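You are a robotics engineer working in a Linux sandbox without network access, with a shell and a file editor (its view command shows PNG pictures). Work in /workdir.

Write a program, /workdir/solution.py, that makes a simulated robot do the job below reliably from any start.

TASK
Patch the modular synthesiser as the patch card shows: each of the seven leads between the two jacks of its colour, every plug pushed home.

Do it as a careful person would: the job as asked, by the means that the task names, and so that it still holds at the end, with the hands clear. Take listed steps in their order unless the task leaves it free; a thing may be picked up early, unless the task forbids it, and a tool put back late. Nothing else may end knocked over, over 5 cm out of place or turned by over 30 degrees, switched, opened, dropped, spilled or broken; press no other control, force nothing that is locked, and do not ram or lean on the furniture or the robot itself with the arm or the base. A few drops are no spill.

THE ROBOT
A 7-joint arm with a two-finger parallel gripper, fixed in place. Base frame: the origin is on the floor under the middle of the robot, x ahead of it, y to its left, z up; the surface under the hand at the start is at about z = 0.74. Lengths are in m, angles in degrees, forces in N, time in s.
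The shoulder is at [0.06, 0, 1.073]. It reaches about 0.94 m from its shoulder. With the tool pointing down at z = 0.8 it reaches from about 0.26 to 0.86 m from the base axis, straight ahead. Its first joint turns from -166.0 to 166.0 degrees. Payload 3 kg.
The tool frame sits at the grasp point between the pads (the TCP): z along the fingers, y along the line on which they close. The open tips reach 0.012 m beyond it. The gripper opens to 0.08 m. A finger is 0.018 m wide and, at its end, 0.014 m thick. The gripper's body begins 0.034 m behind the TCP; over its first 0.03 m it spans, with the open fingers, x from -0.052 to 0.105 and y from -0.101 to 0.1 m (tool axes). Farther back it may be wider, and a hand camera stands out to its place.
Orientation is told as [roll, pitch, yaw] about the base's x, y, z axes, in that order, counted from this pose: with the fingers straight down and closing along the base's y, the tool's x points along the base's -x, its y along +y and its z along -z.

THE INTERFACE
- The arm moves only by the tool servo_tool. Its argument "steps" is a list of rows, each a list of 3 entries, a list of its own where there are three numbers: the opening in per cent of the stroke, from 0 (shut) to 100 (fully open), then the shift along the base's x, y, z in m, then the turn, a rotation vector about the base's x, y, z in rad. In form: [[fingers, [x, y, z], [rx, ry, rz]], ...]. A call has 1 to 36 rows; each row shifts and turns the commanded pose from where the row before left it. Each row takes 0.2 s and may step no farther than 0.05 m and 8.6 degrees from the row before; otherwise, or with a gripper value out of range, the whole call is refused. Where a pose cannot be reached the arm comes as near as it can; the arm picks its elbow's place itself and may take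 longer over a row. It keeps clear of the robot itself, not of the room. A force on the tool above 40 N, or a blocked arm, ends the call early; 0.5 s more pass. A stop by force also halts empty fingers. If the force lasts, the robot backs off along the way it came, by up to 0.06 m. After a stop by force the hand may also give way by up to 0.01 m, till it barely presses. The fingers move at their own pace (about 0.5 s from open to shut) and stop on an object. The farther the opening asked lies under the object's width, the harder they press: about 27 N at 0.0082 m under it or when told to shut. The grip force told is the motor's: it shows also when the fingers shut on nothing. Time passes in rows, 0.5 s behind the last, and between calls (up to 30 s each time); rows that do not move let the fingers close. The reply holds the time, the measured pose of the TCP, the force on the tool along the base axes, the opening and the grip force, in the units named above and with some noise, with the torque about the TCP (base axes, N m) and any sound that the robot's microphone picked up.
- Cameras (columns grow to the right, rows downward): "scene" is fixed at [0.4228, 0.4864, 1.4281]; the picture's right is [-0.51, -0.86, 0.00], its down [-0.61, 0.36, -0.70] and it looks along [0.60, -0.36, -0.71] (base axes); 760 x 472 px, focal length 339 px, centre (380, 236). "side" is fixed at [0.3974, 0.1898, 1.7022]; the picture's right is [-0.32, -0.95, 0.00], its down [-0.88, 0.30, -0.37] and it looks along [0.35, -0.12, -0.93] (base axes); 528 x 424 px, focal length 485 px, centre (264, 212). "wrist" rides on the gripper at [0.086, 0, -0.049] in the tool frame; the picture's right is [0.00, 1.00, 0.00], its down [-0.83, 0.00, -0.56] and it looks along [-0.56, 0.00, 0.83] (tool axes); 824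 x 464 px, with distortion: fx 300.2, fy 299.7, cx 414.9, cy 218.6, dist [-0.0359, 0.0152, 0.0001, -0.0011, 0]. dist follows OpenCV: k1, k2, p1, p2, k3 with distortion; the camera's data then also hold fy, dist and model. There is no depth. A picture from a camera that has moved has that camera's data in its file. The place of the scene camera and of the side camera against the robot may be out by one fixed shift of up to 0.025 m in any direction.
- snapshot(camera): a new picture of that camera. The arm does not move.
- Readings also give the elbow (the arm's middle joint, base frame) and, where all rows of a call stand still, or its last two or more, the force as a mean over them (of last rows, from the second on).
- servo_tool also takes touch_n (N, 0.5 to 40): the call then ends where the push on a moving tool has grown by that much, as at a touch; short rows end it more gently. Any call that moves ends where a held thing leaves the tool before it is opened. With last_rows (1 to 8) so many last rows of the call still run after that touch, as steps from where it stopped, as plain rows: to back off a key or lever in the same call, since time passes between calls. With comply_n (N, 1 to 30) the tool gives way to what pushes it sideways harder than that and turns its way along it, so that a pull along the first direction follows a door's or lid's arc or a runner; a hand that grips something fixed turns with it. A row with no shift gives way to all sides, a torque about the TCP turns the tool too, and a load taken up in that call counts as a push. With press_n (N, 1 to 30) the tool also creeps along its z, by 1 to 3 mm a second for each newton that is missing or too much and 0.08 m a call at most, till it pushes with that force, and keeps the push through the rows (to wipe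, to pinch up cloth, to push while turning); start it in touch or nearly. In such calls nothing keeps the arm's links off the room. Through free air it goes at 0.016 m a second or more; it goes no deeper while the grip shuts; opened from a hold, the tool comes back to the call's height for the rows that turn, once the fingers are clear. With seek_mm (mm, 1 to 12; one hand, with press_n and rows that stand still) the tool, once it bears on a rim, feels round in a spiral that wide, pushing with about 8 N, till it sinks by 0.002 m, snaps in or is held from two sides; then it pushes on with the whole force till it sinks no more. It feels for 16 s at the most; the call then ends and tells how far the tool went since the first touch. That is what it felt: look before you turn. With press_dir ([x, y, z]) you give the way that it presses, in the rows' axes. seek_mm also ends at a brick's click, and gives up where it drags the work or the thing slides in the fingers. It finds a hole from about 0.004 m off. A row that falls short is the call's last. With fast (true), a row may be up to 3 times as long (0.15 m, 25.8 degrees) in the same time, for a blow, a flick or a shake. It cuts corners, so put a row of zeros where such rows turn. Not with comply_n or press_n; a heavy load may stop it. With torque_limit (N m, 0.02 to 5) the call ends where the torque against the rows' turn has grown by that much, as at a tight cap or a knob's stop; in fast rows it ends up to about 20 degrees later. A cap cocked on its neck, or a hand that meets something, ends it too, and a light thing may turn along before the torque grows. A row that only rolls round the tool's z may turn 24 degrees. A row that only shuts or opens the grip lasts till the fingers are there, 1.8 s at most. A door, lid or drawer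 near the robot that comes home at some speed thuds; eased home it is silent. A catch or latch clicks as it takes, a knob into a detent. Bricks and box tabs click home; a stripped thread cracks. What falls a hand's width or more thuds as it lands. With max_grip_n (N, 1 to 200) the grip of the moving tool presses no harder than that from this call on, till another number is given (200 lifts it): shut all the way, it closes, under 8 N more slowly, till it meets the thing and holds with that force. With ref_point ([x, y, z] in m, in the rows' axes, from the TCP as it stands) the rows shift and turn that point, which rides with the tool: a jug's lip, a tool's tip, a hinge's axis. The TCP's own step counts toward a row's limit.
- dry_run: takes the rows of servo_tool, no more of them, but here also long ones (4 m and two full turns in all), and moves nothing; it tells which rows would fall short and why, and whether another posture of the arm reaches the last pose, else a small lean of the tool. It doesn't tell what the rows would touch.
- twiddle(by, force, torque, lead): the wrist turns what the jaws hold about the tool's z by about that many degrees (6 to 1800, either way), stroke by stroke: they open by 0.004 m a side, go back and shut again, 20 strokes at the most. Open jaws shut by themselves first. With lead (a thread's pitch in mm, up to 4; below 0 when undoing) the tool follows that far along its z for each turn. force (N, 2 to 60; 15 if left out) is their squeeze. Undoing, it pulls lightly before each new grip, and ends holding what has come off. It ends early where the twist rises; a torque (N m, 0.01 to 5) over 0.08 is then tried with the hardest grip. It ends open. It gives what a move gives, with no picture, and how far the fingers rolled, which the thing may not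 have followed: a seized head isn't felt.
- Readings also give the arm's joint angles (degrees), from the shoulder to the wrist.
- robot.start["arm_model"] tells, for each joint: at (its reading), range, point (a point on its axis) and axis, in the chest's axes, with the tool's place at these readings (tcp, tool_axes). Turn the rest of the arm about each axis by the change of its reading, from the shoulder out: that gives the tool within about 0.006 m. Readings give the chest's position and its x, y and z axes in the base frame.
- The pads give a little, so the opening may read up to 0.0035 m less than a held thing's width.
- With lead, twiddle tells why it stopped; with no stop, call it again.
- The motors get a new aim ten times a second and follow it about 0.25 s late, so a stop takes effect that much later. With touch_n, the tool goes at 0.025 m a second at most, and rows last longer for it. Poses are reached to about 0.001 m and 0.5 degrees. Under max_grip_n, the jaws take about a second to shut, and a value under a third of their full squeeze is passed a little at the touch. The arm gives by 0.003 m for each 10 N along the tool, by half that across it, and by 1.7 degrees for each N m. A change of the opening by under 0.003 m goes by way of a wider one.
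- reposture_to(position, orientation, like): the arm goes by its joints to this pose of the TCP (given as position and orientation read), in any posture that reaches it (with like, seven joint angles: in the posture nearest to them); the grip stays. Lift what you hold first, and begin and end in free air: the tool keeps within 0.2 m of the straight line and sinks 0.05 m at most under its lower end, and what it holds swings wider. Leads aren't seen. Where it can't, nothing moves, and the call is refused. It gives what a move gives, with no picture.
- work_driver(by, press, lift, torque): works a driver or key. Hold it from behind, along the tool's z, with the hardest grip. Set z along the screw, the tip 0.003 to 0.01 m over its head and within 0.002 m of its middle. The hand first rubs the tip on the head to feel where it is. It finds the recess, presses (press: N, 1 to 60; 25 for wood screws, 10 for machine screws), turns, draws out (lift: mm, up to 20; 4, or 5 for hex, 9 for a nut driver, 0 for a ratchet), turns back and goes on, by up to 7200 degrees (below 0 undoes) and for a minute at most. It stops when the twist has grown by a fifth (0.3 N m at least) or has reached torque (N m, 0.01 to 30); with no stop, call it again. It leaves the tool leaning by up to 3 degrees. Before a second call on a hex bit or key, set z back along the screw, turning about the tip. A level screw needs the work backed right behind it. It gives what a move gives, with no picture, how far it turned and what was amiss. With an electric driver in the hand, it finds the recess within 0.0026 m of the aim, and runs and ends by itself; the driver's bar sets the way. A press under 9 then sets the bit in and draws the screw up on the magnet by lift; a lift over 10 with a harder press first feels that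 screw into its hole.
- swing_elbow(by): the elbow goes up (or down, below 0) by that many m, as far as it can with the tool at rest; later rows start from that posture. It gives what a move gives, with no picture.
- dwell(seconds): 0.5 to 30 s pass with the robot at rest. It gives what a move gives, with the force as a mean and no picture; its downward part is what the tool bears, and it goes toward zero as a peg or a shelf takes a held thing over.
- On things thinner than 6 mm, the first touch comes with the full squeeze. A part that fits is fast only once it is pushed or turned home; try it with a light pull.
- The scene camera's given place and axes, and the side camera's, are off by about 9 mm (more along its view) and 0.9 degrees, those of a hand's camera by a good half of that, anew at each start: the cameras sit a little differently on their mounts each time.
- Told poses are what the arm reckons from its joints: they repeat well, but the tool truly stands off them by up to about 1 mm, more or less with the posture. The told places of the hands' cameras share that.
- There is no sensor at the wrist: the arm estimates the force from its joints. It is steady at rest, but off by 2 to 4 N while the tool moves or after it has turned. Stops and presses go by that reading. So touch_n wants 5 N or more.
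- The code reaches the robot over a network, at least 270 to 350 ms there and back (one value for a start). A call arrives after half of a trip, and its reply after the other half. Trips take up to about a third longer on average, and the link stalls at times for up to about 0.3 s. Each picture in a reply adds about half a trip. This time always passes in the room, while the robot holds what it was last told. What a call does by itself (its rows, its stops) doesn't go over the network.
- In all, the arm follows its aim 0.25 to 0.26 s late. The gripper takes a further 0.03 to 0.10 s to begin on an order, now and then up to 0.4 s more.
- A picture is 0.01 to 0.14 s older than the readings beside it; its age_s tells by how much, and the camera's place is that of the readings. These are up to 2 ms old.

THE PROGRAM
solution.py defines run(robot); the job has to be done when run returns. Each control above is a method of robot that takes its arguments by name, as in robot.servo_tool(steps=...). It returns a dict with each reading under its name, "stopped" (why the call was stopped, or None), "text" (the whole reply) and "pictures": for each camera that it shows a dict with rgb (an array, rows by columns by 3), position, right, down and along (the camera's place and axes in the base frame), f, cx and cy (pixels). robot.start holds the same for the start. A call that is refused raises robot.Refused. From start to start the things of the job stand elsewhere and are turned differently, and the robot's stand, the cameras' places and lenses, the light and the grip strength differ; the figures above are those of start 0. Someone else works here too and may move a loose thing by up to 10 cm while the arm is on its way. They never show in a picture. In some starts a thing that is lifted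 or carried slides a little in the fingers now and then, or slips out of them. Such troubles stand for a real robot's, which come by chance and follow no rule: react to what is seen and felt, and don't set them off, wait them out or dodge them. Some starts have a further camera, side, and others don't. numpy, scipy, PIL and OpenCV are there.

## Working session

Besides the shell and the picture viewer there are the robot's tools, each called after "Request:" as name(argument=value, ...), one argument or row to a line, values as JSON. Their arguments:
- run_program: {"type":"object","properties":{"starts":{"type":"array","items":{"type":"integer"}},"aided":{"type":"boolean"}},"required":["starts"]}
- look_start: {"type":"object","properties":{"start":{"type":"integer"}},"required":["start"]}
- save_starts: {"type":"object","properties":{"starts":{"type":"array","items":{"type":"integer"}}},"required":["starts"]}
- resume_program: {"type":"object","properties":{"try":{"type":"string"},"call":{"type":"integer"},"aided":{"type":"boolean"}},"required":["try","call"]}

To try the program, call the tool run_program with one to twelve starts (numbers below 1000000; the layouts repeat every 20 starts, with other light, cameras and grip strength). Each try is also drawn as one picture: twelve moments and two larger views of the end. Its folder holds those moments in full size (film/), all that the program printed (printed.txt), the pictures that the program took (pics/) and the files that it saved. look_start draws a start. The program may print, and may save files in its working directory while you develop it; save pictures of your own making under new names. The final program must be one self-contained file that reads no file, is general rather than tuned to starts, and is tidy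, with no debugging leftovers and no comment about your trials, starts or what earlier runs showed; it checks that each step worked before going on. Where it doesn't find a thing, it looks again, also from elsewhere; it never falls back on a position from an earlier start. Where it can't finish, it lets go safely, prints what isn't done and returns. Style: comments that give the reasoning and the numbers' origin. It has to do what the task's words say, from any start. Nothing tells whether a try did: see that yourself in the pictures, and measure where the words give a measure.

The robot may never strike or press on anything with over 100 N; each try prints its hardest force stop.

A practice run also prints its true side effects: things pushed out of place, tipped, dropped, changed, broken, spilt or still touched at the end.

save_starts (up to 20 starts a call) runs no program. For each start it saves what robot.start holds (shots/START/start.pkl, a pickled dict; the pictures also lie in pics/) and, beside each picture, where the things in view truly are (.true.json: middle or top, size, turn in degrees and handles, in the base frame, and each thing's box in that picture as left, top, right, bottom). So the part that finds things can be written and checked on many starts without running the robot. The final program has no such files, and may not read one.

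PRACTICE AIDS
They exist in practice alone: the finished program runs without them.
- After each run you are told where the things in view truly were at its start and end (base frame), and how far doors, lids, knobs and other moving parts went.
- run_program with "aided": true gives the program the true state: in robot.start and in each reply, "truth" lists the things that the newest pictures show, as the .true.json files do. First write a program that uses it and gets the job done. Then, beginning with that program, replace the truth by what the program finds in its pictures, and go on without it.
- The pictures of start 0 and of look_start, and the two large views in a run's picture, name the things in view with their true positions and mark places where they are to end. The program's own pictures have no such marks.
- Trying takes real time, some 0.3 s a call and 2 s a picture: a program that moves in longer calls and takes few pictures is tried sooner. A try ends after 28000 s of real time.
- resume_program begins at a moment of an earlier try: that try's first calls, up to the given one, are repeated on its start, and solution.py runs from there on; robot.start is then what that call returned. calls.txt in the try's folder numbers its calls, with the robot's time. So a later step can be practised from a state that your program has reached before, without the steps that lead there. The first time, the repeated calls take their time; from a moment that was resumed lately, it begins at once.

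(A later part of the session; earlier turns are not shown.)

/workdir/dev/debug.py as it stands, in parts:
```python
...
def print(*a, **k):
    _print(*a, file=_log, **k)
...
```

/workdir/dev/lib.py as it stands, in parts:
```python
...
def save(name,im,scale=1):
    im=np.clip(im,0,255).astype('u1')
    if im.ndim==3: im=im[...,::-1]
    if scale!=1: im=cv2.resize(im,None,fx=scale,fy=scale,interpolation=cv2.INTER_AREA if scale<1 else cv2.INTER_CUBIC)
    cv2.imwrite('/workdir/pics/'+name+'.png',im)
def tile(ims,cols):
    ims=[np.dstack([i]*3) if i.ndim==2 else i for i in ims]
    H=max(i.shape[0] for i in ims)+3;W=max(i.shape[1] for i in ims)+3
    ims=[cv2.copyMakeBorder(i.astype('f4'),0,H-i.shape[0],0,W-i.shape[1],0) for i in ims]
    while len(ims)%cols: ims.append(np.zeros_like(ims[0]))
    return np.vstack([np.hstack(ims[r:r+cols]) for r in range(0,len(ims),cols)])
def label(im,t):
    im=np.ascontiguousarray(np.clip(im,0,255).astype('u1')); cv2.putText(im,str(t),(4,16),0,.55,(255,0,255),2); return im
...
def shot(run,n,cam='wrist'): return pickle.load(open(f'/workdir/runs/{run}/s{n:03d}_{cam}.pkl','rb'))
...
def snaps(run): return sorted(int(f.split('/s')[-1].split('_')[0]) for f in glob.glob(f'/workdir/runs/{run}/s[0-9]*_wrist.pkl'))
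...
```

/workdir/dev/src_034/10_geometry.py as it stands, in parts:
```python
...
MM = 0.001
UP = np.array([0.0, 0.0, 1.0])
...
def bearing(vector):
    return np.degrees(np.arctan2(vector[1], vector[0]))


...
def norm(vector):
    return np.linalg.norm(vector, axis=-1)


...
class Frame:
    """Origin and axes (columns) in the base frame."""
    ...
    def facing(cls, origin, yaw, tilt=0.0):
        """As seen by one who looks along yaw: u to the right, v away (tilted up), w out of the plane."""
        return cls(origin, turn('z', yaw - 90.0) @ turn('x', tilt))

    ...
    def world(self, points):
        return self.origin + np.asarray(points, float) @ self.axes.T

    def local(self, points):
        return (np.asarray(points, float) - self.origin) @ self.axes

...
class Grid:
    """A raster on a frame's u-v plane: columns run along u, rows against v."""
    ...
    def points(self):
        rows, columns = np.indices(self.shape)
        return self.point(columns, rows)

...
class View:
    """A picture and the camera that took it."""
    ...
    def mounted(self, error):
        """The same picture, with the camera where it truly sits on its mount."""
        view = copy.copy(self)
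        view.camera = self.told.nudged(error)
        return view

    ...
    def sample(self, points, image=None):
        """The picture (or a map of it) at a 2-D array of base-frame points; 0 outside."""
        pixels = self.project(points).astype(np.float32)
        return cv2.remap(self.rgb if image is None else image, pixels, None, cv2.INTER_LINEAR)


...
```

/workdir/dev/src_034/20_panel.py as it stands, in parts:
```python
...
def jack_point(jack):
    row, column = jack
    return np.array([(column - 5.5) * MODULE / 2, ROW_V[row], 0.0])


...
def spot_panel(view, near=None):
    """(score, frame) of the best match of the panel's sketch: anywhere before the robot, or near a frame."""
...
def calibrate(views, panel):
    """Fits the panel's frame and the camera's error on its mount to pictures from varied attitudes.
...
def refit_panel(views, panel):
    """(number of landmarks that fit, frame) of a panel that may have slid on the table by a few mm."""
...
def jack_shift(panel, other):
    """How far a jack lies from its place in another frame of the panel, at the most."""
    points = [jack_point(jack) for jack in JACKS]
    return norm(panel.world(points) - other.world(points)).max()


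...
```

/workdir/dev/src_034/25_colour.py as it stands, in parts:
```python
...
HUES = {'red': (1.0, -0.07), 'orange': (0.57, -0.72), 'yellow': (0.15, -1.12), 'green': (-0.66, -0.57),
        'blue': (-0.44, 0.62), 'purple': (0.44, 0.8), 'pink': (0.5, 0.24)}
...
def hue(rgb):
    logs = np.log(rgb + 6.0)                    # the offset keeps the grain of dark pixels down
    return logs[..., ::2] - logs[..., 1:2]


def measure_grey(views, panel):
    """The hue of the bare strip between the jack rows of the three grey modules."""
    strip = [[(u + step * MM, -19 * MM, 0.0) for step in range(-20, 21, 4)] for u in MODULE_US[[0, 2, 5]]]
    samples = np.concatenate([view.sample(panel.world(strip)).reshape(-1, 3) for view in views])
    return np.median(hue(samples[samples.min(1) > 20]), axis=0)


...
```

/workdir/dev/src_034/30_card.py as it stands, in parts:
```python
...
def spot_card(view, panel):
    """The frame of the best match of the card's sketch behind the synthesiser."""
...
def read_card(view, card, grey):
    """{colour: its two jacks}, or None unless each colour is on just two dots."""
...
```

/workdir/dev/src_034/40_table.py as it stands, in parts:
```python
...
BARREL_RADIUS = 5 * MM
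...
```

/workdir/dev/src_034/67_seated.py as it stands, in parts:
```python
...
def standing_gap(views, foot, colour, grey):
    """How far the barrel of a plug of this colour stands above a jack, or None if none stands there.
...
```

View /workdir/runs/034_start203/film.png

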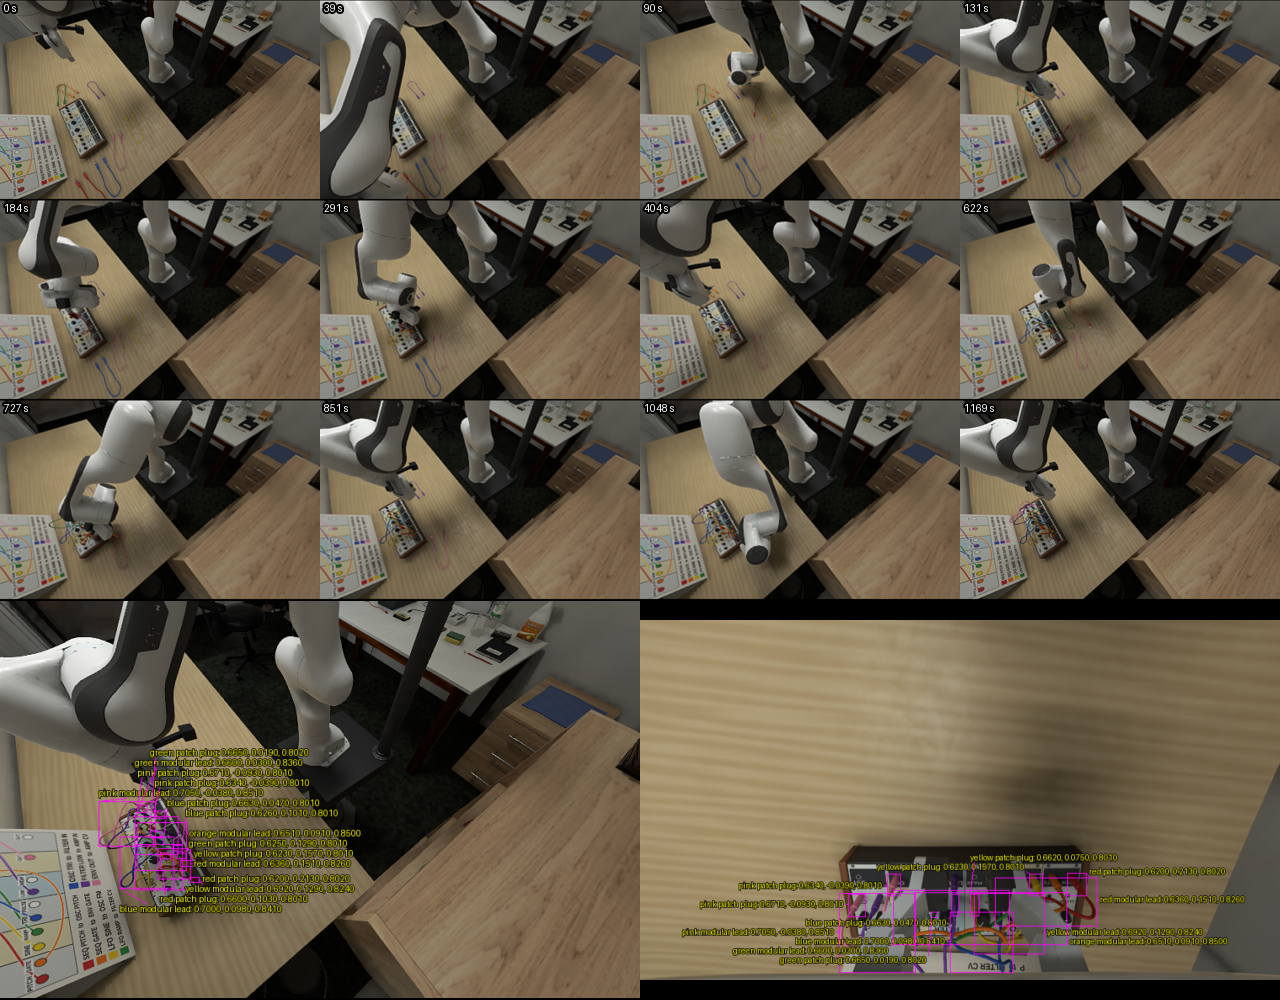

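Request:
run_program(
  starts=[200,201,204,205,208,210,212,215,217,219],
)

```text
start 200: the program ran to its end; ended at 1174 s after 629 calls; force stops 1, the hardest at 40 N; side effects: none; picture: runs/035_start200/film.png
truly, at the start (base frame, m): red modular lead middle [0.846, 0.308, 0.743]; red patch plug middle [0.843, 0.199, 0.745], turned 166.0 degrees; red patch plug middle [0.884, 0.206, 0.745], turned 171.0 degrees; blue modular lead middle [0.76, 0.361, 0.743]; blue patch plug middle [0.731, 0.257, 0.745], turned 5.0 degrees; blue patch plug middle [0.772, 0.253, 0.745], turned 155.0 degrees; pink modular lead middle [0.652, 0.361, 0.743]; pink patch plug middle [0.61, 0.261, 0.745], turned -1.0 degrees; pink patch plug middle [0.651, 0.252, 0.745], turned 148.0 degrees; yellow modular lead middle [0.504, 0.236, 0.743]; yellow patch plug middle [0.448, 0.144, 0.745], turned -10.0 degrees; yellow patch plug middle [0.487, 0.129, 0.745], turned 45.0 degrees; green modular lead middle [0.798, -0.346, 0.743]; green patch plug middle [0.772, -0.241, 0.745], turned 170.0 degrees; green patch plug middle [0.814, -0.239, 0.745], turned 28.0 degrees; orange modular lead middle [0.694, -0.343, 0.743]
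truly, at the end (base frame, m): red modular lead middle [0.69, 0.132, 0.831]; red patch plug middle [0.625, 0.153, 0.802], turned -132.0 degrees; red patch plug middle [0.683, 0.051, 0.801], turned -126.0 degrees; blue modular lead middle [0.721, 0.046, 0.83]; blue patch plug middle [0.696, -0.004, 0.801], turned -6.0 degrees; blue patch plug middle [0.65, 0.043, 0.801], turned 41.0 degrees; pink modular lead middle [0.748, -0.079, 0.856]; pink patch plug middle [0.727, -0.14, 0.801], turned 177.0 degrees; pink patch plug middle [0.681, -0.093, 0.801], turned -135.0 degrees; yellow modular lead middle [0.71, 0.087, 0.828]; yellow patch plug middle [0.638, 0.098, 0.801], turned -155.0 degrees; yellow patch plug middle [0.689, 0.024, 0.801], turned -23.0 degrees; green modular lead middle [0.718, 0.043, 0.852]; green patch plug middle [0.644, 0.071, 0.801], turned 34.0 degrees; green patch plug middle [0.702, -0.031, 0.801], turned 14.0 degrees; orange modular lead middle [0.701, 0.046, 0.859]
All seven leads are patched as the card shows, and every plug is home.

start 201: the program ran to its end; ended at 1227 s after 679 calls; force stops 0; side effects: none; picture: runs/035_start201/film.png
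truly, at the start (base frame, m): red modular lead middle [0.862, 0.247, 0.743]; red patch plug middle [0.841, 0.141, 0.745], turned 157.0 degrees; red patch plug middle [0.882, 0.141, 0.745], turned 161.0 degrees; blue modular lead middle [0.694, 0.293, 0.743]; blue patch plug middle [0.708, 0.186, 0.745], turned 29.0 degrees; blue patch plug middle [0.748, 0.199, 0.745], turned 178.0 degrees; pink modular lead middle [0.558, 0.207, 0.743]; pink patch plug middle [0.547, 0.103, 0.745], turned 14.0 degrees; pink patch plug middle [0.583, 0.1, 0.745], turned 173.0 degrees; yellow modular lead middle [0.487, 0.216, 0.743]; yellow patch plug middle [0.445, 0.115, 0.745], turned 10.0 degrees; yellow patch plug middle [0.484, 0.108, 0.745], turned 29.0 degrees; green modular lead middle [0.728, -0.424, 0.744]; green patch plug middle [0.754, -0.309, 0.745], turned 80.0 degrees; green patch plug middle [0.793, -0.349, 0.745], turned -16.0 degrees; orange modular lead middle [0.701, -0.459, 0.743]
truly, at the end (base frame, m): red modular lead middle [0.733, 0.034, 0.827]; red patch plug middle [0.683, 0.083, 0.801], turned -149.0 degrees; red patch plug middle [0.713, -0.03, 0.801], turned -117.0 degrees; blue modular lead middle [0.748, -0.035, 0.834]; blue patch plug middle [0.711, -0.086, 0.801], turned 146.0 degrees; blue patch plug middle [0.679, -0.029, 0.801], turned -176.0 degrees; pink modular lead middle [0.743, -0.181, 0.85]; pink patch plug middle [0.674, -0.169, 0.801], turned 14.0 degrees; pink patch plug middle [0.706, -0.226, 0.801], turned -9.0 degrees; yellow modular lead middle [0.747, -0.02, 0.822]; yellow patch plug middle [0.681, 0.027, 0.802], turned -169.0 degrees; yellow patch plug middle [0.712, -0.058, 0.801], turned -167.0 degrees; green modular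 lead middle [0.746, -0.045, 0.843]; green patch plug middle [0.68, -0.001, 0.801], turned 17.0 degrees; green patch plug middle [0.71, -0.114, 0.801], turned -35.0 degrees; orange modular lead middle [0.697, -0.018, 0.849]
All seven leads are patched as the card shows, and every plug is home.

start 204: the program ran to its end; ended at 979 s after 525 calls; force stops 0; side effects: none; picture: runs/035_start204/film.png
truly, at the start (base frame, m): red modular lead middle [0.808, 0.378, 0.743]; red patch plug middle [0.786, 0.272, 0.745], turned 156.0 degrees; red patch plug middle [0.828, 0.271, 0.745], turned 161.0 degrees; blue modular lead middle [0.717, 0.354, 0.743]; blue patch plug middle [0.713, 0.246, 0.745], turned 19.0 degrees; blue patch plug middle [0.755, 0.252, 0.745], turned 169.0 degrees; pink modular lead middle [0.636, 0.372, 0.743]; pink patch plug middle [0.606, 0.267, 0.745], turned 5.0 degrees; pink patch plug middle [0.648, 0.264, 0.745], turned 155.0 degrees; yellow modular lead middle [0.57, 0.386, 0.743]; yellow patch plug middle [0.533, 0.284, 0.745], turned 2.0 degrees; yellow patch plug middle [0.574, 0.278, 0.745], turned 56.0 degrees; green modular lead middle [0.792, -0.365, 0.743]; green patch plug middle [0.777, -0.258, 0.745], turned 164.0 degrees; green patch plug middle [0.819, -0.26, 0.745], turned 22.0 degrees; orange modular lead middle [0.681, -0.339, 0.743]
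truly, at the end (base frame, m): red modular lead middle [0.739, 0.11, 0.824]; red patch plug middle [0.672, 0.155, 0.801], turned -152.0 degrees; red patch plug middle [0.708, 0.044, 0.801], turned -73.0 degrees; blue modular lead middle [0.748, 0.025, 0.847]; blue patch plug middle [0.709, -0.012, 0.801], turned 179.0 degrees; blue patch plug middle [0.674, 0.044, 0.801], turned -173.0 degrees; pink modular lead middle [0.712, -0.166, 0.814]; pink patch plug middle [0.676, -0.096, 0.801], turned -168.0 degrees; pink patch plug middle [0.711, -0.152, 0.801], turned -5.0 degrees; yellow modular lead middle [0.744, 0.077, 0.838]; yellow patch plug middle [0.673, 0.1, 0.801], turned -155.0 degrees; yellow patch plug middle [0.708, 0.016, 0.801], turned -35.0 degrees; green modular lead middle [0.74, 0.029, 0.856]; green patch plug middle [0.673, 0.071, 0.801], turned 14.0 degrees; green patch plug middle [0.709, -0.04, 0.801], turned -43.0 degrees; orange modular lead middle [0.724, 0.036, 0.86]
All seven leads are patched as the card shows, and every plug is home.

start 205: the program ran to its end; ended at 1196 s after 647 calls; force stops 0; side effects: none; picture: runs/035_start205/film.png
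truly, at the start (base frame, m): red modular lead middle [0.795, 0.332, 0.743]; red patch plug middle [0.746, 0.235, 0.745], turned 141.0 degrees; red patch plug middle [0.786, 0.223, 0.745], turned 145.0 degrees; blue modular lead middle [0.651, 0.313, 0.743]; blue patch plug middle [0.651, 0.205, 0.745], turned 21.0 degrees; blue patch plug middle [0.692, 0.213, 0.745], turned 171.0 degrees; pink modular lead middle [0.516, 0.248, 0.743]; pink patch plug middle [0.49, 0.143, 0.745], turned 7.0 degrees; pink patch plug middle [0.532, 0.14, 0.745], turned 157.0 degrees; yellow modular lead middle [0.409, 0.268, 0.743]; yellow patch plug middle [0.406, 0.16, 0.745], turned 20.0 degrees; yellow patch plug middle [0.447, 0.166, 0.745], turned 74.0 degrees; green modular lead middle [0.768, -0.384, 0.743]; green patch plug middle [0.739, -0.28, 0.745], turned 172.0 degrees; green patch plug middle [0.78, -0.276, 0.745], turned 30.0 degrees; orange modular lead middle [0.62, -0.398, 0.743]
truly, at the end (base frame, m): red modular lead middle [0.606, 0.095, 0.831]; red patch plug middle [0.617, 0.127, 0.801], turned -142.0 degrees; red patch plug middle [0.642, 0.012, 0.803], turned -128.0 degrees; blue modular lead middle [0.633, -0.063, 0.823]; blue patch plug middle [0.608, 0.015, 0.801], turned -175.0 degrees; blue patch plug middle [0.638, -0.043, 0.801], turned -12.0 degrees; pink modular lead middle [0.656, -0.113, 0.863]; pink patch plug middle [0.598, -0.125, 0.801], turned -153.0 degrees; pink patch plug middle [0.627, -0.183, 0.802], turned -134.0 degrees; yellow modular lead middle [0.605, 0.059, 0.814]; yellow patch plug middle [0.612, 0.071, 0.801], turned -157.0 degrees; yellow patch plug middle [0.64, -0.016, 0.801], turned -55.0 degrees; green modular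 lead middle [0.671, -0.01, 0.851]; green patch plug middle [0.61, 0.043, 0.801], turned 1.0 degrees; green patch plug middle [0.636, -0.071, 0.801], turned -9.0 degrees; orange modular lead middle [0.66, 0.001, 0.849]
All seven leads are patched as the card shows, and every plug is home.

start 208: the program ran to its end; ended at 1506 s after 811 calls; force stops 0; side effects: none; picture: runs/035_start208/film.png
truly, at the start (base frame, m): red modular lead middle [0.727, 0.428, 0.744]; red patch plug middle [0.694, 0.325, 0.745], turned 173.0 degrees; red patch plug middle [0.735, 0.32, 0.745], turned 175.0 degrees; blue modular lead middle [0.735, 0.358, 0.743]; blue patch plug middle [0.714, 0.251, 0.745], turned 12.0 degrees; blue patch plug middle [0.756, 0.251, 0.745], turned 124.0 degrees; pink modular lead middle [0.552, 0.225, 0.743]; pink patch plug middle [0.516, 0.12, 0.745], turned 14.0 degrees; pink patch plug middle [0.557, 0.127, 0.745], turned 180.0 degrees; yellow modular lead middle [0.552, 0.343, 0.743]; yellow patch plug middle [0.483, 0.259, 0.745], turned -16.0 degrees; yellow patch plug middle [0.52, 0.239, 0.745], turned 141.0 degrees; green modular lead middle [0.758, -0.328, 0.743]; green patch plug middle [0.769, -0.215, 0.745], turned 48.0 degrees; green patch plug middle [0.812, -0.239, 0.745], turned 155.0 degrees; orange modular lead middle [0.72, -0.331, 0.744]
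truly, at the end (base frame, m): red modular lead middle [0.722, 0.119, 0.825]; red patch plug middle [0.666, 0.178, 0.801], turned -166.0 degrees; red patch plug middle [0.68, 0.062, 0.801], turned -51.0 degrees; blue modular lead middle [0.679, 0.0, 0.824]; blue patch plug middle [0.646, 0.068, 0.801], turned -142.0 degrees; blue patch plug middle [0.67, 0.007, 0.801], turned -15.0 degrees; pink modular lead middle [0.675, -0.082, 0.83]; pink patch plug middle [0.622, -0.07, 0.801], turned -177.0 degrees; pink patch plug middle [0.646, -0.131, 0.803], turned 24.0 degrees; yellow modular lead middle [0.721, 0.092, 0.84]; yellow patch plug middle [0.656, 0.123, 0.801], turned 174.0 degrees; yellow patch plug middle [0.675, 0.034, 0.801], turned -82.0 degrees; green modular lead middle [0.708, 0.042, 0.851]; green patch plug middle [0.651, 0.095, 0.801], turned -11.0 degrees; green patch plug middle [0.665, -0.021, 0.801], turned -27.0 degrees; orange modular lead middle [0.659, 0.06, 0.853]
All seven leads are patched as the card shows, and every plug is home.

start 210: the program ran to its end; ended at 1122 s after 604 calls; force stops 2, the hardest at 40 N; side effects: none; picture: runs/035_start210/film.png
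truly, at the start (base frame, m): red modular lead middle [0.782, -0.239, 0.743]; red patch plug middle [0.709, -0.324, 0.745], turned 108.0 degrees; red patch plug middle [0.748, -0.336, 0.745], turned 151.0 degrees; blue modular lead middle [0.789, -0.15, 0.744]; blue patch plug middle [0.706, -0.219, 0.745], turned -41.0 degrees; blue patch plug middle [0.733, -0.243, 0.745], turned -41.0 degrees; pink modular lead middle [0.766, -0.095, 0.743]; pink patch plug middle [0.662, -0.141, 0.745], turned 1.0 degrees; pink patch plug middle [0.69, -0.16, 0.745], turned -49.0 degrees; yellow modular lead middle [0.637, -0.021, 0.743]; yellow patch plug middle [0.557, -0.095, 0.745], turned -26.0 degrees; yellow patch plug middle [0.591, -0.12, 0.745], turned 29.0 degrees; green modular lead middle [0.422, -0.718, 0.743]; green patch plug middle [0.508, -0.653, 0.745], turned 103.0 degrees; green patch plug middle [0.527, -0.69, 0.745], turned -40.0 degrees; orange modular lead middle [0.258, -0.619, 0.743]
truly, at the end (base frame, m): red modular lead middle [0.591, -0.285, 0.841]; red patch plug middle [0.579, -0.203, 0.802], turned -53.0 degrees; red patch plug middle [0.524, -0.306, 0.801], turned -68.0 degrees; blue modular lead middle [0.469, -0.363, 0.822]; blue patch plug middle [0.5, -0.282, 0.801], turned 162.0 degrees; blue patch plug middle [0.485, -0.346, 0.802], turned -34.0 degrees; pink modular lead middle [0.446, -0.435, 0.85]; pink patch plug middle [0.386, -0.445, 0.801], turned 75.0 degrees; pink patch plug middle [0.401, -0.381, 0.802], turned 156.0 degrees; yellow modular lead middle [0.572, -0.309, 0.843]; yellow patch plug middle [0.539, -0.242, 0.801], turned 165.0 degrees; yellow patch plug middle [0.504, -0.326, 0.802], turned 145.0 degrees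; green modular lead middle [0.537, -0.338, 0.851]; green patch plug middle [0.52, -0.262, 0.802], turned -42.0 degrees; green patch plug middle [0.465, -0.366, 0.801], turned -20.0 degrees; orange modular lead middle [0.508, -0.324, 0.852]
All seven leads are patched as the card shows, and every plug is home.

start 212: the program ran to its end; ended at 960 s after 529 calls; force stops 0; side effects: none; picture: runs/035_start212/film.png
truly, at the start (base frame, m): red modular lead middle [0.755, 0.375, 0.744]; red patch plug middle [0.789, 0.273, 0.745], turned 30.0 degrees; red patch plug middle [0.826, 0.292, 0.745], turned 32.0 degrees; blue modular lead middle [0.683, 0.405, 0.743]; blue patch plug middle [0.664, 0.298, 0.745], turned 10.0 degrees; blue patch plug middle [0.702, 0.299, 0.745], turned 170.0 degrees; pink modular lead middle [0.593, 0.371, 0.743]; pink patch plug middle [0.567, 0.266, 0.745], turned 7.0 degrees; pink patch plug middle [0.609, 0.264, 0.745], turned 157.0 degrees; yellow modular lead middle [0.347, 0.211, 0.743]; yellow patch plug middle [0.396, 0.114, 0.745], turned 48.0 degrees; yellow patch plug middle [0.429, 0.139, 0.745], turned 103.0 degrees; green modular lead middle [0.753, -0.342, 0.743]; green patch plug middle [0.718, -0.239, 0.745], turned 175.0 degrees; green patch plug middle [0.759, -0.233, 0.745], turned 32.0 degrees; orange modular lead middle [0.659, -0.334, 0.743]
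truly, at the end (base frame, m): red modular lead middle [0.624, 0.118, 0.831]; red patch plug middle [0.557, 0.149, 0.802], turned -138.0 degrees; red patch plug middle [0.619, 0.05, 0.801], turned 67.0 degrees; blue modular lead middle [0.652, 0.051, 0.845]; blue patch plug middle [0.587, 0.041, 0.802], turned -29.0 degrees; blue patch plug middle [0.634, -0.004, 0.801], turned 38.0 degrees; pink modular lead middle [0.699, -0.13, 0.818]; pink patch plug middle [0.624, -0.094, 0.801], turned -136.0 degrees; pink patch plug middle [0.672, -0.139, 0.802], turned -11.0 degrees; yellow modular lead middle [0.644, 0.092, 0.844]; yellow patch plug middle [0.627, 0.023, 0.801], turned 171.0 degrees; yellow patch plug middle [0.572, 0.095, 0.802], turned -160.0 degrees; green modular lead middle [0.655, 0.043, 0.854]; green patch plug middle [0.579, 0.068, 0.803], turned 34.0 degrees; green patch plug middle [0.642, -0.031, 0.801], turned 21.0 degrees; orange modular lead middle [0.642, 0.047, 0.86]
All seven leads are patched as the card shows, and every plug is home.

start 215: the program ran to its end; ended at 1042 s after 577 calls; force stops 0; side effects: none; picture: runs/035_start215/film.png
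truly, at the start (base frame, m): red modular lead middle [0.871, -0.175, 0.743]; red patch plug middle [0.819, -0.27, 0.745], turned 139.0 degrees; red patch plug middle [0.859, -0.283, 0.745], turned 144.0 degrees; blue modular lead middle [0.803, -0.119, 0.743]; blue patch plug middle [0.732, -0.202, 0.745], turned -94.0 degrees; blue patch plug middle [0.769, -0.223, 0.745], turned 142.0 degrees; pink modular lead middle [0.765, -0.117, 0.744]; pink patch plug middle [0.656, -0.132, 0.745], turned -71.0 degrees; pink patch plug middle [0.672, -0.17, 0.745], turned -70.0 degrees; yellow modular lead middle [0.638, -0.023, 0.743]; yellow patch plug middle [0.548, -0.084, 0.745], turned -34.0 degrees; yellow patch plug middle [0.578, -0.114, 0.745], turned 20.0 degrees; green modular lead middle [0.401, -0.694, 0.743]; green patch plug middle [0.441, -0.593, 0.745], turned 134.0 degrees; green patch plug middle [0.476, -0.616, 0.745], turned -8.0 degrees; orange modular lead middle [0.276, -0.61, 0.743]
truly, at the end (base frame, m): red modular lead middle [0.624, -0.287, 0.818]; red patch plug middle [0.6, -0.22, 0.801], turned 172.0 degrees; red patch plug middle [0.552, -0.327, 0.802], turned 175.0 degrees; blue modular lead middle [0.57, -0.367, 0.85]; blue patch plug middle [0.515, -0.369, 0.801], turned 150.0 degrees; blue patch plug middle [0.526, -0.304, 0.801], turned 147.0 degrees; pink modular lead middle [0.476, -0.471, 0.847]; pink patch plug middle [0.434, -0.41, 0.802], turned -28.0 degrees; pink patch plug middle [0.423, -0.474, 0.803], turned -97.0 degrees; yellow modular lead middle [0.592, -0.331, 0.829]; yellow patch plug middle [0.563, -0.262, 0.801], turned 149.0 degrees; yellow patch plug middle [0.533, -0.348, 0.801], turned -59.0 degrees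; green modular lead middle [0.568, -0.36, 0.849]; green patch plug middle [0.544, -0.283, 0.801], turned -19.0 degrees; green patch plug middle [0.497, -0.39, 0.801], turned -43.0 degrees; orange modular lead middle [0.558, -0.345, 0.858]
All seven leads are patched as the card shows, and every plug is home.

start 217: the program ran to its end; ended at 1062 s after 571 calls; force stops 0; side effects: none; picture: runs/035_start217/film.png
truly, at the start (base frame, m): red modular lead middle [0.824, 0.301, 0.743]; red patch plug middle [0.836, 0.193, 0.745], turned 174.0 degrees; red patch plug middle [0.876, 0.206, 0.745], turned 179.0 degrees; blue modular lead middle [0.741, 0.354, 0.743]; blue patch plug middle [0.714, 0.249, 0.745], turned 6.0 degrees; blue patch plug middle [0.755, 0.246, 0.745], turned 159.0 degrees; pink modular lead middle [0.596, 0.274, 0.743]; pink patch plug middle [0.562, 0.169, 0.745], turned 9.0 degrees; pink patch plug middle [0.603, 0.171, 0.745], turned 173.0 degrees; yellow modular lead middle [0.555, 0.345, 0.743]; yellow patch plug middle [0.515, 0.244, 0.745], turned 1.0 degrees; yellow patch plug middle [0.557, 0.237, 0.745], turned 57.0 degrees; green modular lead middle [0.79, -0.392, 0.743]; green patch plug middle [0.762, -0.287, 0.745], turned 171.0 degrees; green patch plug middle [0.803, -0.284, 0.745], turned 29.0 degrees; orange modular lead middle [0.642, -0.369, 0.743]
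truly, at the end (base frame, m): red modular lead middle [0.749, 0.073, 0.822]; red patch plug middle [0.689, 0.123, 0.801], turned -145.0 degrees; red patch plug middle [0.714, 0.008, 0.801], turned 158.0 degrees; blue modular lead middle [0.752, -0.014, 0.835]; blue patch plug middle [0.709, -0.048, 0.802], turned -163.0 degrees; blue patch plug middle [0.68, 0.011, 0.801], turned -178.0 degrees; pink modular lead middle [0.715, -0.198, 0.819]; pink patch plug middle [0.668, -0.129, 0.801], turned -166.0 degrees; pink patch plug middle [0.698, -0.187, 0.801], turned -5.0 degrees; yellow modular lead middle [0.725, -0.007, 0.817]; yellow patch plug middle [0.684, 0.067, 0.801], turned -156.0 degrees; yellow patch plug middle [0.711, -0.02, 0.801], turned 43.0 degrees; green modular lead middle [0.744, -0.011, 0.851]; green patch plug middle [0.682, 0.039, 0.801], turned -3.0 degrees; green patch plug middle [0.707, -0.075, 0.802], turned -13.0 degrees; orange modular lead middle [0.732, -0.003, 0.858]
All seven leads are patched as the card shows, and every plug is home.

start 219: the program ran to its end; ended at 1163 s after 632 calls; force stops 0; side effects: none; picture: runs/035_start219/film.png
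truly, at the start (base frame, m): red modular lead middle [0.77, 0.269, 0.743]; red patch plug middle [0.741, 0.165, 0.745], turned 153.0 degrees; red patch plug middle [0.783, 0.161, 0.745], turned 157.0 degrees; blue modular lead middle [0.66, 0.258, 0.743]; blue patch plug middle [0.649, 0.15, 0.745], turned 16.0 degrees; blue patch plug middle [0.691, 0.154, 0.745], turned 165.0 degrees; pink modular lead middle [0.586, 0.263, 0.743]; pink patch plug middle [0.555, 0.159, 0.745], turned 4.0 degrees; pink patch plug middle [0.596, 0.154, 0.745], turned 154.0 degrees; yellow modular lead middle [0.464, 0.282, 0.743]; yellow patch plug middle [0.47, 0.173, 0.745], turned 25.0 degrees; yellow patch plug middle [0.51, 0.183, 0.745], turned 79.0 degrees; green modular lead middle [0.717, -0.446, 0.743]; green patch plug middle [0.697, -0.339, 0.745], turned 167.0 degrees; green patch plug middle [0.739, -0.34, 0.745], turned 24.0 degrees; orange modular lead middle [0.65, -0.471, 0.743]
truly, at the end (base frame, m): red modular lead middle [0.652, 0.03, 0.828]; red patch plug middle [0.592, 0.076, 0.803], turned -158.0 degrees; red patch plug middle [0.607, -0.04, 0.802], turned -139.0 degrees; blue modular lead middle [0.592, -0.115, 0.824]; blue patch plug middle [0.573, -0.035, 0.801], turned -162.0 degrees; blue patch plug middle [0.598, -0.095, 0.801], turned 5.0 degrees; pink modular lead middle [0.619, -0.186, 0.838]; pink patch plug middle [0.55, -0.173, 0.801], turned -144.0 degrees; pink patch plug middle [0.574, -0.233, 0.801], turned 175.0 degrees; yellow modular lead middle [0.641, -0.006, 0.842]; yellow patch plug middle [0.602, -0.068, 0.802], turned -165.0 degrees; yellow patch plug middle [0.582, 0.021, 0.802], turned 173.0 degrees; green modular lead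 middle [0.636, -0.06, 0.853]; green patch plug middle [0.578, -0.007, 0.801], turned 8.0 degrees; green patch plug middle [0.593, -0.123, 0.801], turned -45.0 degrees; orange modular lead middle [0.623, -0.051, 0.861]
All seven leads are patched as the card shows, and every plug is home.
```

```bash
cd /workdir; ls runs/035_start200; ls runs/035_start200/pics | tail -8; head -c 1200 runs/035_start200/calls.txt; echo; echo ...; tail -n 5 runs/035_start200/calls.txt | cut -c1-300; for d in runs/034_* runs/035_*; do echo $d $(ls $d/pics | wc -l) $(grep -ci -E 'left the tool|thud|limit|stopp' $d/calls.txt); done
```

```text
calls.txt
film
film.png
pics
printed.txt
solution.py
668_wrist.json
668_wrist.png
682_wrist.json
682_wrist.png
684_wrist.json
684_wrist.png
686_wrist.json
686_wrist.png
1 3.6 s dry_run
2 5.5 s servo_tool
3 5.9 s snapshot
4 9.7 s servo_tool
5 10.0 s snapshot
6 12.4 s servo_tool
7 12.8 s snapshot
8 15.0 s servo_tool
9 15.4 s snapshot
10 18.0 s servo_tool
11 18.4 s snapshot
12 21.9 s servo_tool
13 22.3 s snapshot
14 26.2 s servo_tool
15 28.5 s servo_tool
16 28.8 s snapshot
17 30.9 s servo_tool
18 31.4 s snapshot
19 34.1 s servo_tool
20 34.5 s snapshot
21 37.8 s servo_tool
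22 38.2 s snapshot
23 41.3 s servo_tool
24 41.7 s snapshot
25 45.1 s servo_tool
26 45.6 s snapshot
27 48.7 s servo_tool
28 49.1 s snapshot
29 50.6 s dry_run
30 55.0 s servo_tool
31 55.4 s snapshot
32 56.6 s dry_run
33 58.2 s servo_tool
34 60.4 s servo_tool
35 63.0 s servo_tool
36 64.5 s servo_tool
37 69.0 s servo_tool
38 74.5 s servo_tool
39 79.2 s servo_tool
40 80.4 s servo_tool
41 82.0 s servo_tool
42 83.5 s servo_tool
43 84.8 s servo_tool
44 86.5 s servo_tool
45 90.3 s servo_tool
46 90.8 s snapshot
47 92.4 s dry_run
48 95.6 s servo_tool
49 96.0 s snapshot
50 97.2 s dry_run
51 98.9 s servo_tool
52 101.1 s servo_tool
53 102.9 s servo_tool
54 104.3 s servo_tool
55 104.7 s snapshot
56 108.2 s servo_tool
57 111.8 s servo_tool
58 116.1 s servo_tool
59 118.9 s servo_tool
60 119.3 s dry_
...
625 1167.3 s snapshot
626 1169.0 s servo_tool
627 1169.3 s snapshot
628 1171.0 s servo_tool
629 1173.6 s servo_tool
runs/034_start203 238 0
runs/034_start207 298 0
runs/035_start200 224 0
runs/035_start201 242 0
runs/035_start204 190 0
runs/035_start205 246 0
runs/035_start208 308 0
runs/035_start210 230 0
runs/035_start212 196 0
runs/035_start215 214 0
runs/035_start217 224 0
runs/035_start219 234 0
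```

```bash
cd /workdir; cat > dev/t48.py <<'E'
exec(open('/workdir/dev/lib.py').read())
import os
def pics(d):
    fs=sorted(glob.glob(d+'/pics/*_wrist.png'),key=lambda f:int(os.path.basename(f).split('_')[0]))
    return fs
def load(f):
    j=json.load(open(f[:-4]+'.json')); j['rgb']=cv2.imread(f)[...,::-1]; return j
runs=sorted(glob.glob('/workdir/runs/034_*')+glob.glob('/workdir/runs/035_*'))
print(json.load(open(pics(runs[0])[-1][:-4]+'.json')))
ims=[]
for d in runs:
    im=load(pics(d)[-2])['rgb'][::-1,::-1]
    ims.append(label(cv2.resize(im[40:300,172:652],None,fx=1.35,fy=1.35,interpolation=cv2.INTER_CUBIC),d[-3:]))
save('a',tile(ims,3))
E
python3 dev/t48.py
```

```text
{'position': [0.4477, -0.081, 0.9618], 'right': [-0.2334, 0.9724, -0.0026], 'down': [0.6957, 0.1688, 0.6982], 'along': [0.6794, 0.1611, -0.7159], 'f': 300.2, 'cx': 414.9, 'cy': 218.6, 'fy': 299.7, 'dist': [-0.0359, 0.0152, 0.0001, -0.0011, 0], 'model': 'radial', 'age_s': 0.022}
```

View /workdir/pics/a.png

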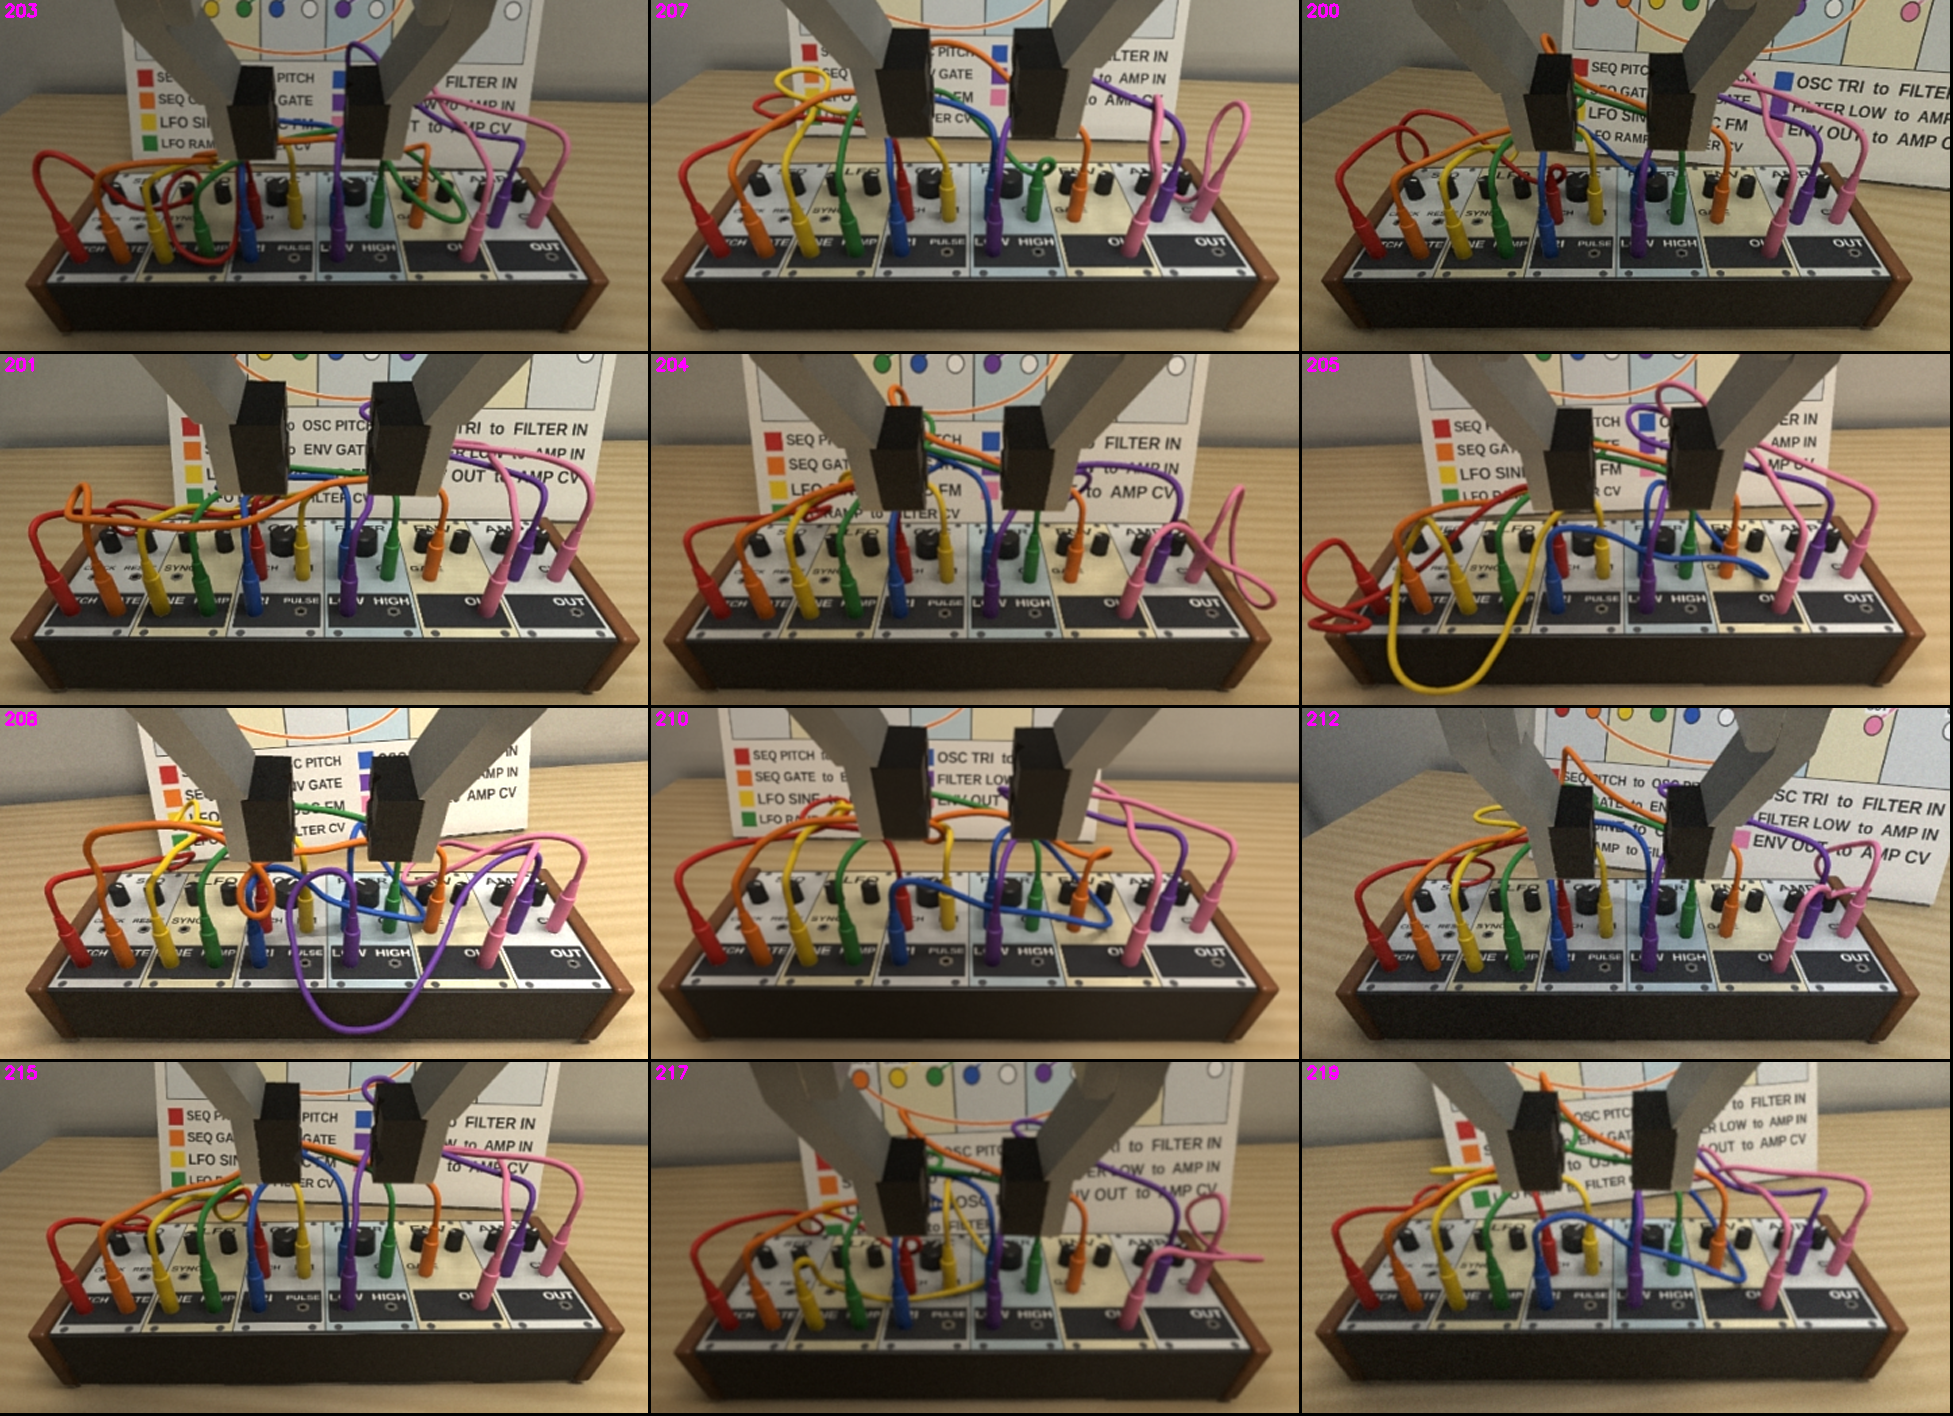

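```bash
cd /workdir; cat > dev/t49.py <<'E'
exec(open('/workdir/dev/lib.py').read())
import os
def pics(d): return sorted(glob.glob(d+'/pics/*_wrist.png'),key=lambda f:int(os.path.basename(f).split('_')[0]))
def load(f):
    j=json.load(open(f[:-4]+'.json')); j['rgb']=cv2.imread(f)[...,::-1]; return View(j)
rows=[]
for d in sorted(glob.glob('/workdir/runs/034_*')+glob.glob('/workdir/runs/035_*')):
    V=[load(f) for f in pics(d)]
    if 0 in [int(os.path.basename(f).split('_')[0]) for f in pics(d)[:1]]: V=V[1:]
    P=spot_panel(V[0])[1]; P,mount,counts=calibrate(V[1:5]+[V[0]],P)
    V=[v.mounted(mount) for v in V]; grey=measure_grey(V[1:5],P)
    patch=read_card(V[5],spot_card(V[5],P),grey)
    c,Q=refit_panel(V[-3:],P)
    gaps={(j,k):standing_gap(V[-3:],Q.world(jack_point(j)),k,grey) for k,js in patch.items() for j in js}
    loc=np.array([P.local(v.camera.origin)/MM for v in V])
    checks=int((norm(loc-(-130,-230,170))<25).sum())
    print(d[-3:],'slide %.1f'%(jack_shift(P,Q)/MM),'checks',checks,'gaps',*['-' if g is None else '%.1f'%(g/MM) for g in gaps.values()])
    ims=[]
    for (j,k) in gaps:
        foot=Q.world(jack_point(j)); best=None
        for v in V[-3:]:
            up=Frame.facing(foot,bearing(foot-v.camera.origin),90)
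            im=v.sample(up.world(Grid((-10*MM,10*MM),(-10*MM,22*MM),0.2*MM).points()+0.9*BARREL_RADIUS*UP))
            way=np.array(HUES[k]); h=hue(im[20:90,35:65])-grey
            sc=(norm(h-way)<0.45).mean()-norm(v.camera.origin-foot)*0.6
            if best is None or sc>best[0]: best=(sc,im)
        ims.append(np.clip(best[1]*1.3,0,255))
    ims[0]=label(ims[0],d[-3:]); rows+=ims
save('a',tile(rows,14))
E
python3 dev/t49.py
```

```text
203 slide 0.3 checks 3 gaps 0.5 -0.5 0.0 -1.0 0.5 -1.5 1.0 -2.5 0.5 -0.5 0.5 -0.5 1.0 -0.5
207 slide 0.3 checks 1 gaps 1.0 -1.0 0.0 -1.0 0.5 -1.0 0.5 -0.5 0.5 -0.5 0.5 -0.5 0.5 -0.5
200 slide 0.2 checks 1 gaps 0.5 -1.0 0.5 -0.5 0.5 -1.5 0.5 -0.5 0.5 -0.5 0.5 -0.5 0.5 -0.5
201 slide 0.3 checks 1 gaps 0.5 -0.5 0.0 -0.5 0.0 0.0 0.5 -0.5 0.5 -0.5 1.0 -0.5 1.0 0.0
204 slide 0.2 checks 1 gaps 0.5 -1.0 0.0 -1.0 0.5 -1.0 0.5 -0.5 0.5 -0.5 0.5 -0.5 0.5 -0.5
205 slide 0.2 checks 1 gaps 1.5 -1.0 0.5 0.0 0.5 -1.0 0.5 -1.0 0.5 -0.5 1.0 -0.5 1.5 -0.5
208 slide 0.3 checks 1 gaps 0.0 -1.0 0.0 -1.0 0.0 -1.0 0.5 -0.5 0.5 -0.5 0.0 0.0 1.5 0.0
210 slide 0.2 checks 1 gaps 0.5 -0.5 0.5 -1.0 1.0 -1.0 1.0 0.0 1.5 0.0 1.5 -0.5 1.0 0.5
212 slide 0.1 checks 1 gaps 0.5 -0.5 0.5 0.5 0.0 -1.0 0.5 1.0 0.5 0.0 0.5 -0.5 1.5 -0.5
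215 slide 0.5 checks 1 gaps 0.5 -1.0 0.5 -0.5 0.5 -1.0 0.5 -0.5 0.5 -0.5 0.5 0.5 1.5 0.5
217 slide 0.4 checks 1 gaps 1.0 -1.0 1.0 -0.5 -1.5 -1.5 2.0 -0.5 1.5 -0.5 2.0 -0.5 1.5 -0.5Traceback (most recent call last):
  File "/workdir/dev/t49.py", line 14, in <module>
    gaps={(j,k):standing_gap(V[-3:],Q.world(jack_point(j)),k,grey) for k,js in patch.items() for j in js}
                                                                               ^^^^^^^^^^^
AttributeError: 'NoneType' object has no attribute 'items'
```

```bash
cd /workdir; cat > dev/t50.py <<'E'
exec(open('/workdir/dev/lib.py').read())
import os,collections
for d in sorted(glob.glob('/workdir/runs/0[12]*_start*')):
    run=os.path.basename(d); ns=snaps(run)
    if len(ns)<20 or not shot(run,ns[-1]).get('truth'): continue
    hist=collections.defaultdict(list)
    for n in ns:
        for t in shot(run,n).get('truth') or []:
            if 'plug' in t['name'] and 0.799<t['centre'][2]<0.8045:
                key=(t['name'].split()[0],round(t['centre'][0]/0.012),round(t['centre'][1]/0.012))
                z=round((t['centre'][2]-0.8)*1000,1)
                if not hist[key] or abs(hist[key][-1][1]-z)>0.25: hist[key].append((n,z,t.get('tilt')))
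    print(run,' '.join('%.1f'%h[-1][1] for h in hist.values()))
    for k,h in hist.items():
        if h[-1][1]>2.2: print('    ',k[0],h)
print(t)
E
python3 dev/t50.py | tail -60
```

```text
010_start1 1.0 1.0 1.0 1.0 2.0 1.0
010_start7 2.0 1.0 1.0 1.0 0.0
012_start0 2.0 2.0 1.0
012_start1 1.0 1.0 1.0 1.0
012_start10 1.0 1.0 1.0
012_start2 2.0 1.0 1.0 1.0 1.0 1.0
012_start7 1.0 1.0 2.0
013_start0 1.0 1.0 1.0 2.0 1.0 1.0 2.0
013_start1 1.0 1.0 1.0 2.0 2.0 1.0 1.0 1.0 1.0
013_start10 1.0
013_start16 1.0 1.0 4.0 2.0 1.0 2.0 1.0 1.0
     yellow [(285, 4.0, 0)]
013_start2 1.0 1.0 1.0 1.0 1.0 1.0 1.0 1.0
013_start7 2.0
016_start0 
016_start10 1.0 3.0 2.0 1.0 2.0 1.0 1.0 1.0 1.0 1.0 1.0 1.0
     red [(129, 1.0, 1), (237, 3.0, 1)]
016_start16 2.0 2.0 1.0 2.0 1.0 1.0 1.0 1.0 1.0
016_start2 1.0 1.0
016_start7 2.0 1.0 1.0 1.0 1.0 1.0 2.0 1.0 2.0 1.0
020_start0 2.0 1.0 2.0 1.0 1.0 1.0 1.0 1.0 1.0 1.0 1.0
020_start1 1.0 1.0 2.0 2.0 1.0 1.0 2.0 1.0 1.0 1.0 1.0 1.0
020_start19 3.0 1.0 1.0 1.0 1.0 2.0 1.0 1.0 1.0 2.0 2.0 1.0 1.0
     red [(135, 3.0, 1)]
020_start2 1.0 1.0 1.0 1.0 1.0 1.0 1.0 1.0 1.0 2.0 1.0
020_start3 1.0 1.0 2.0 1.0 1.0 1.0 1.0 2.0 1.0 1.0
020_start4 1.0 1.0 1.0 1.0 1.0 1.0 2.0 1.0 3.0 1.0
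     pink [(692, 2.0, 1), (710, 3.0, 0)]
020_start5 1.0 1.0 1.0 1.0 1.0 1.0 1.0 2.0 1.0 2.0
020_start8 1.0 1.0 1.0 2.0 1.0 2.0 1.0 2.0 1.0 1.0 2.0 4.0 2.0 1.0
     blue [(655, 4.0, 58)]
020_start9 2.0 1.0 2.0 1.0
021_start11 1.0
021_start13 1.0 2.0
021_start15 
021_start18 
021_start3 2.0 1.0
021_start6 1.0 2.0
022_start11 1.0 1.0 1.0 2.0
022_start14 1.0 1.0 1.0 1.0 1.0 2.0
022_start2 1.0 1.0 1.0 1.0 2.0 1.0
022_start3 1.0 1.0
022_start4 1.0 2.0 1.0 1.0 2.0 1.0
022_start6 1.0 1.0 1.0 1.0
026_start23 1.0 2.0 1.0 2.0 1.0 2.0 3.0 1.0 1.0 2.0
     green [(409, 3.0, 1)]
026_start26 2.0 1.0 1.0 1.0 1.0 1.0 1.0 1.0 1.0 1.0 1.0
026_start27 1.0 1.0 1.0 1.0 1.0 1.0 1.0 1.0 1.0 1.0 1.0 1.0
026_start30 1.0 2.0 1.0 1.0 1.0 2.0 1.0 1.0 1.0 1.0 1.0 1.0
026_start31 1.0 1.0 1.0 1.0 1.0 1.0 1.0 1.0 1.0 1.0
026_start32 1.0 2.0 1.0 1.0 2.0 2.0 2.0 1.0 1.0 2.0
026_start33 2.0 1.0 1.0 1.0 1.0 1.0 1.0 1.0 1.0 1.0 1.0 1.0
026_start34 1.0 1.0 2.0 1.0 1.0 1.0 1.0 1.0 1.0 1.0
026_start35 1.0 2.0 2.0 1.0 1.0 1.0 2.0 1.0 1.0 2.0
026_start36 2.0 1.0 1.0 1.0 1.0 2.0 2.0 1.0 2.0 2.0 1.0
026_start37 1.0 1.0 1.0 1.0 1.0 1.0 1.0 1.0 1.0 1.0
026_start38 1.0 1.0 1.0 1.0 1.0 1.0 1.0 1.0 1.0 1.0
028_start50 1.0 1.0
028_start54 1.0 1.0 1.0 1.0
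{'name': 'orange modular lead', 'centre': [0.683, -0.474, 0.743], 'corners': [[0.668, -0.389, 0.745], [0.679, -0.545, 0.742], [0.71, -0.536, 0.742], [0.684, -0.393, 0.745]], 'top_z': 0.745}
```

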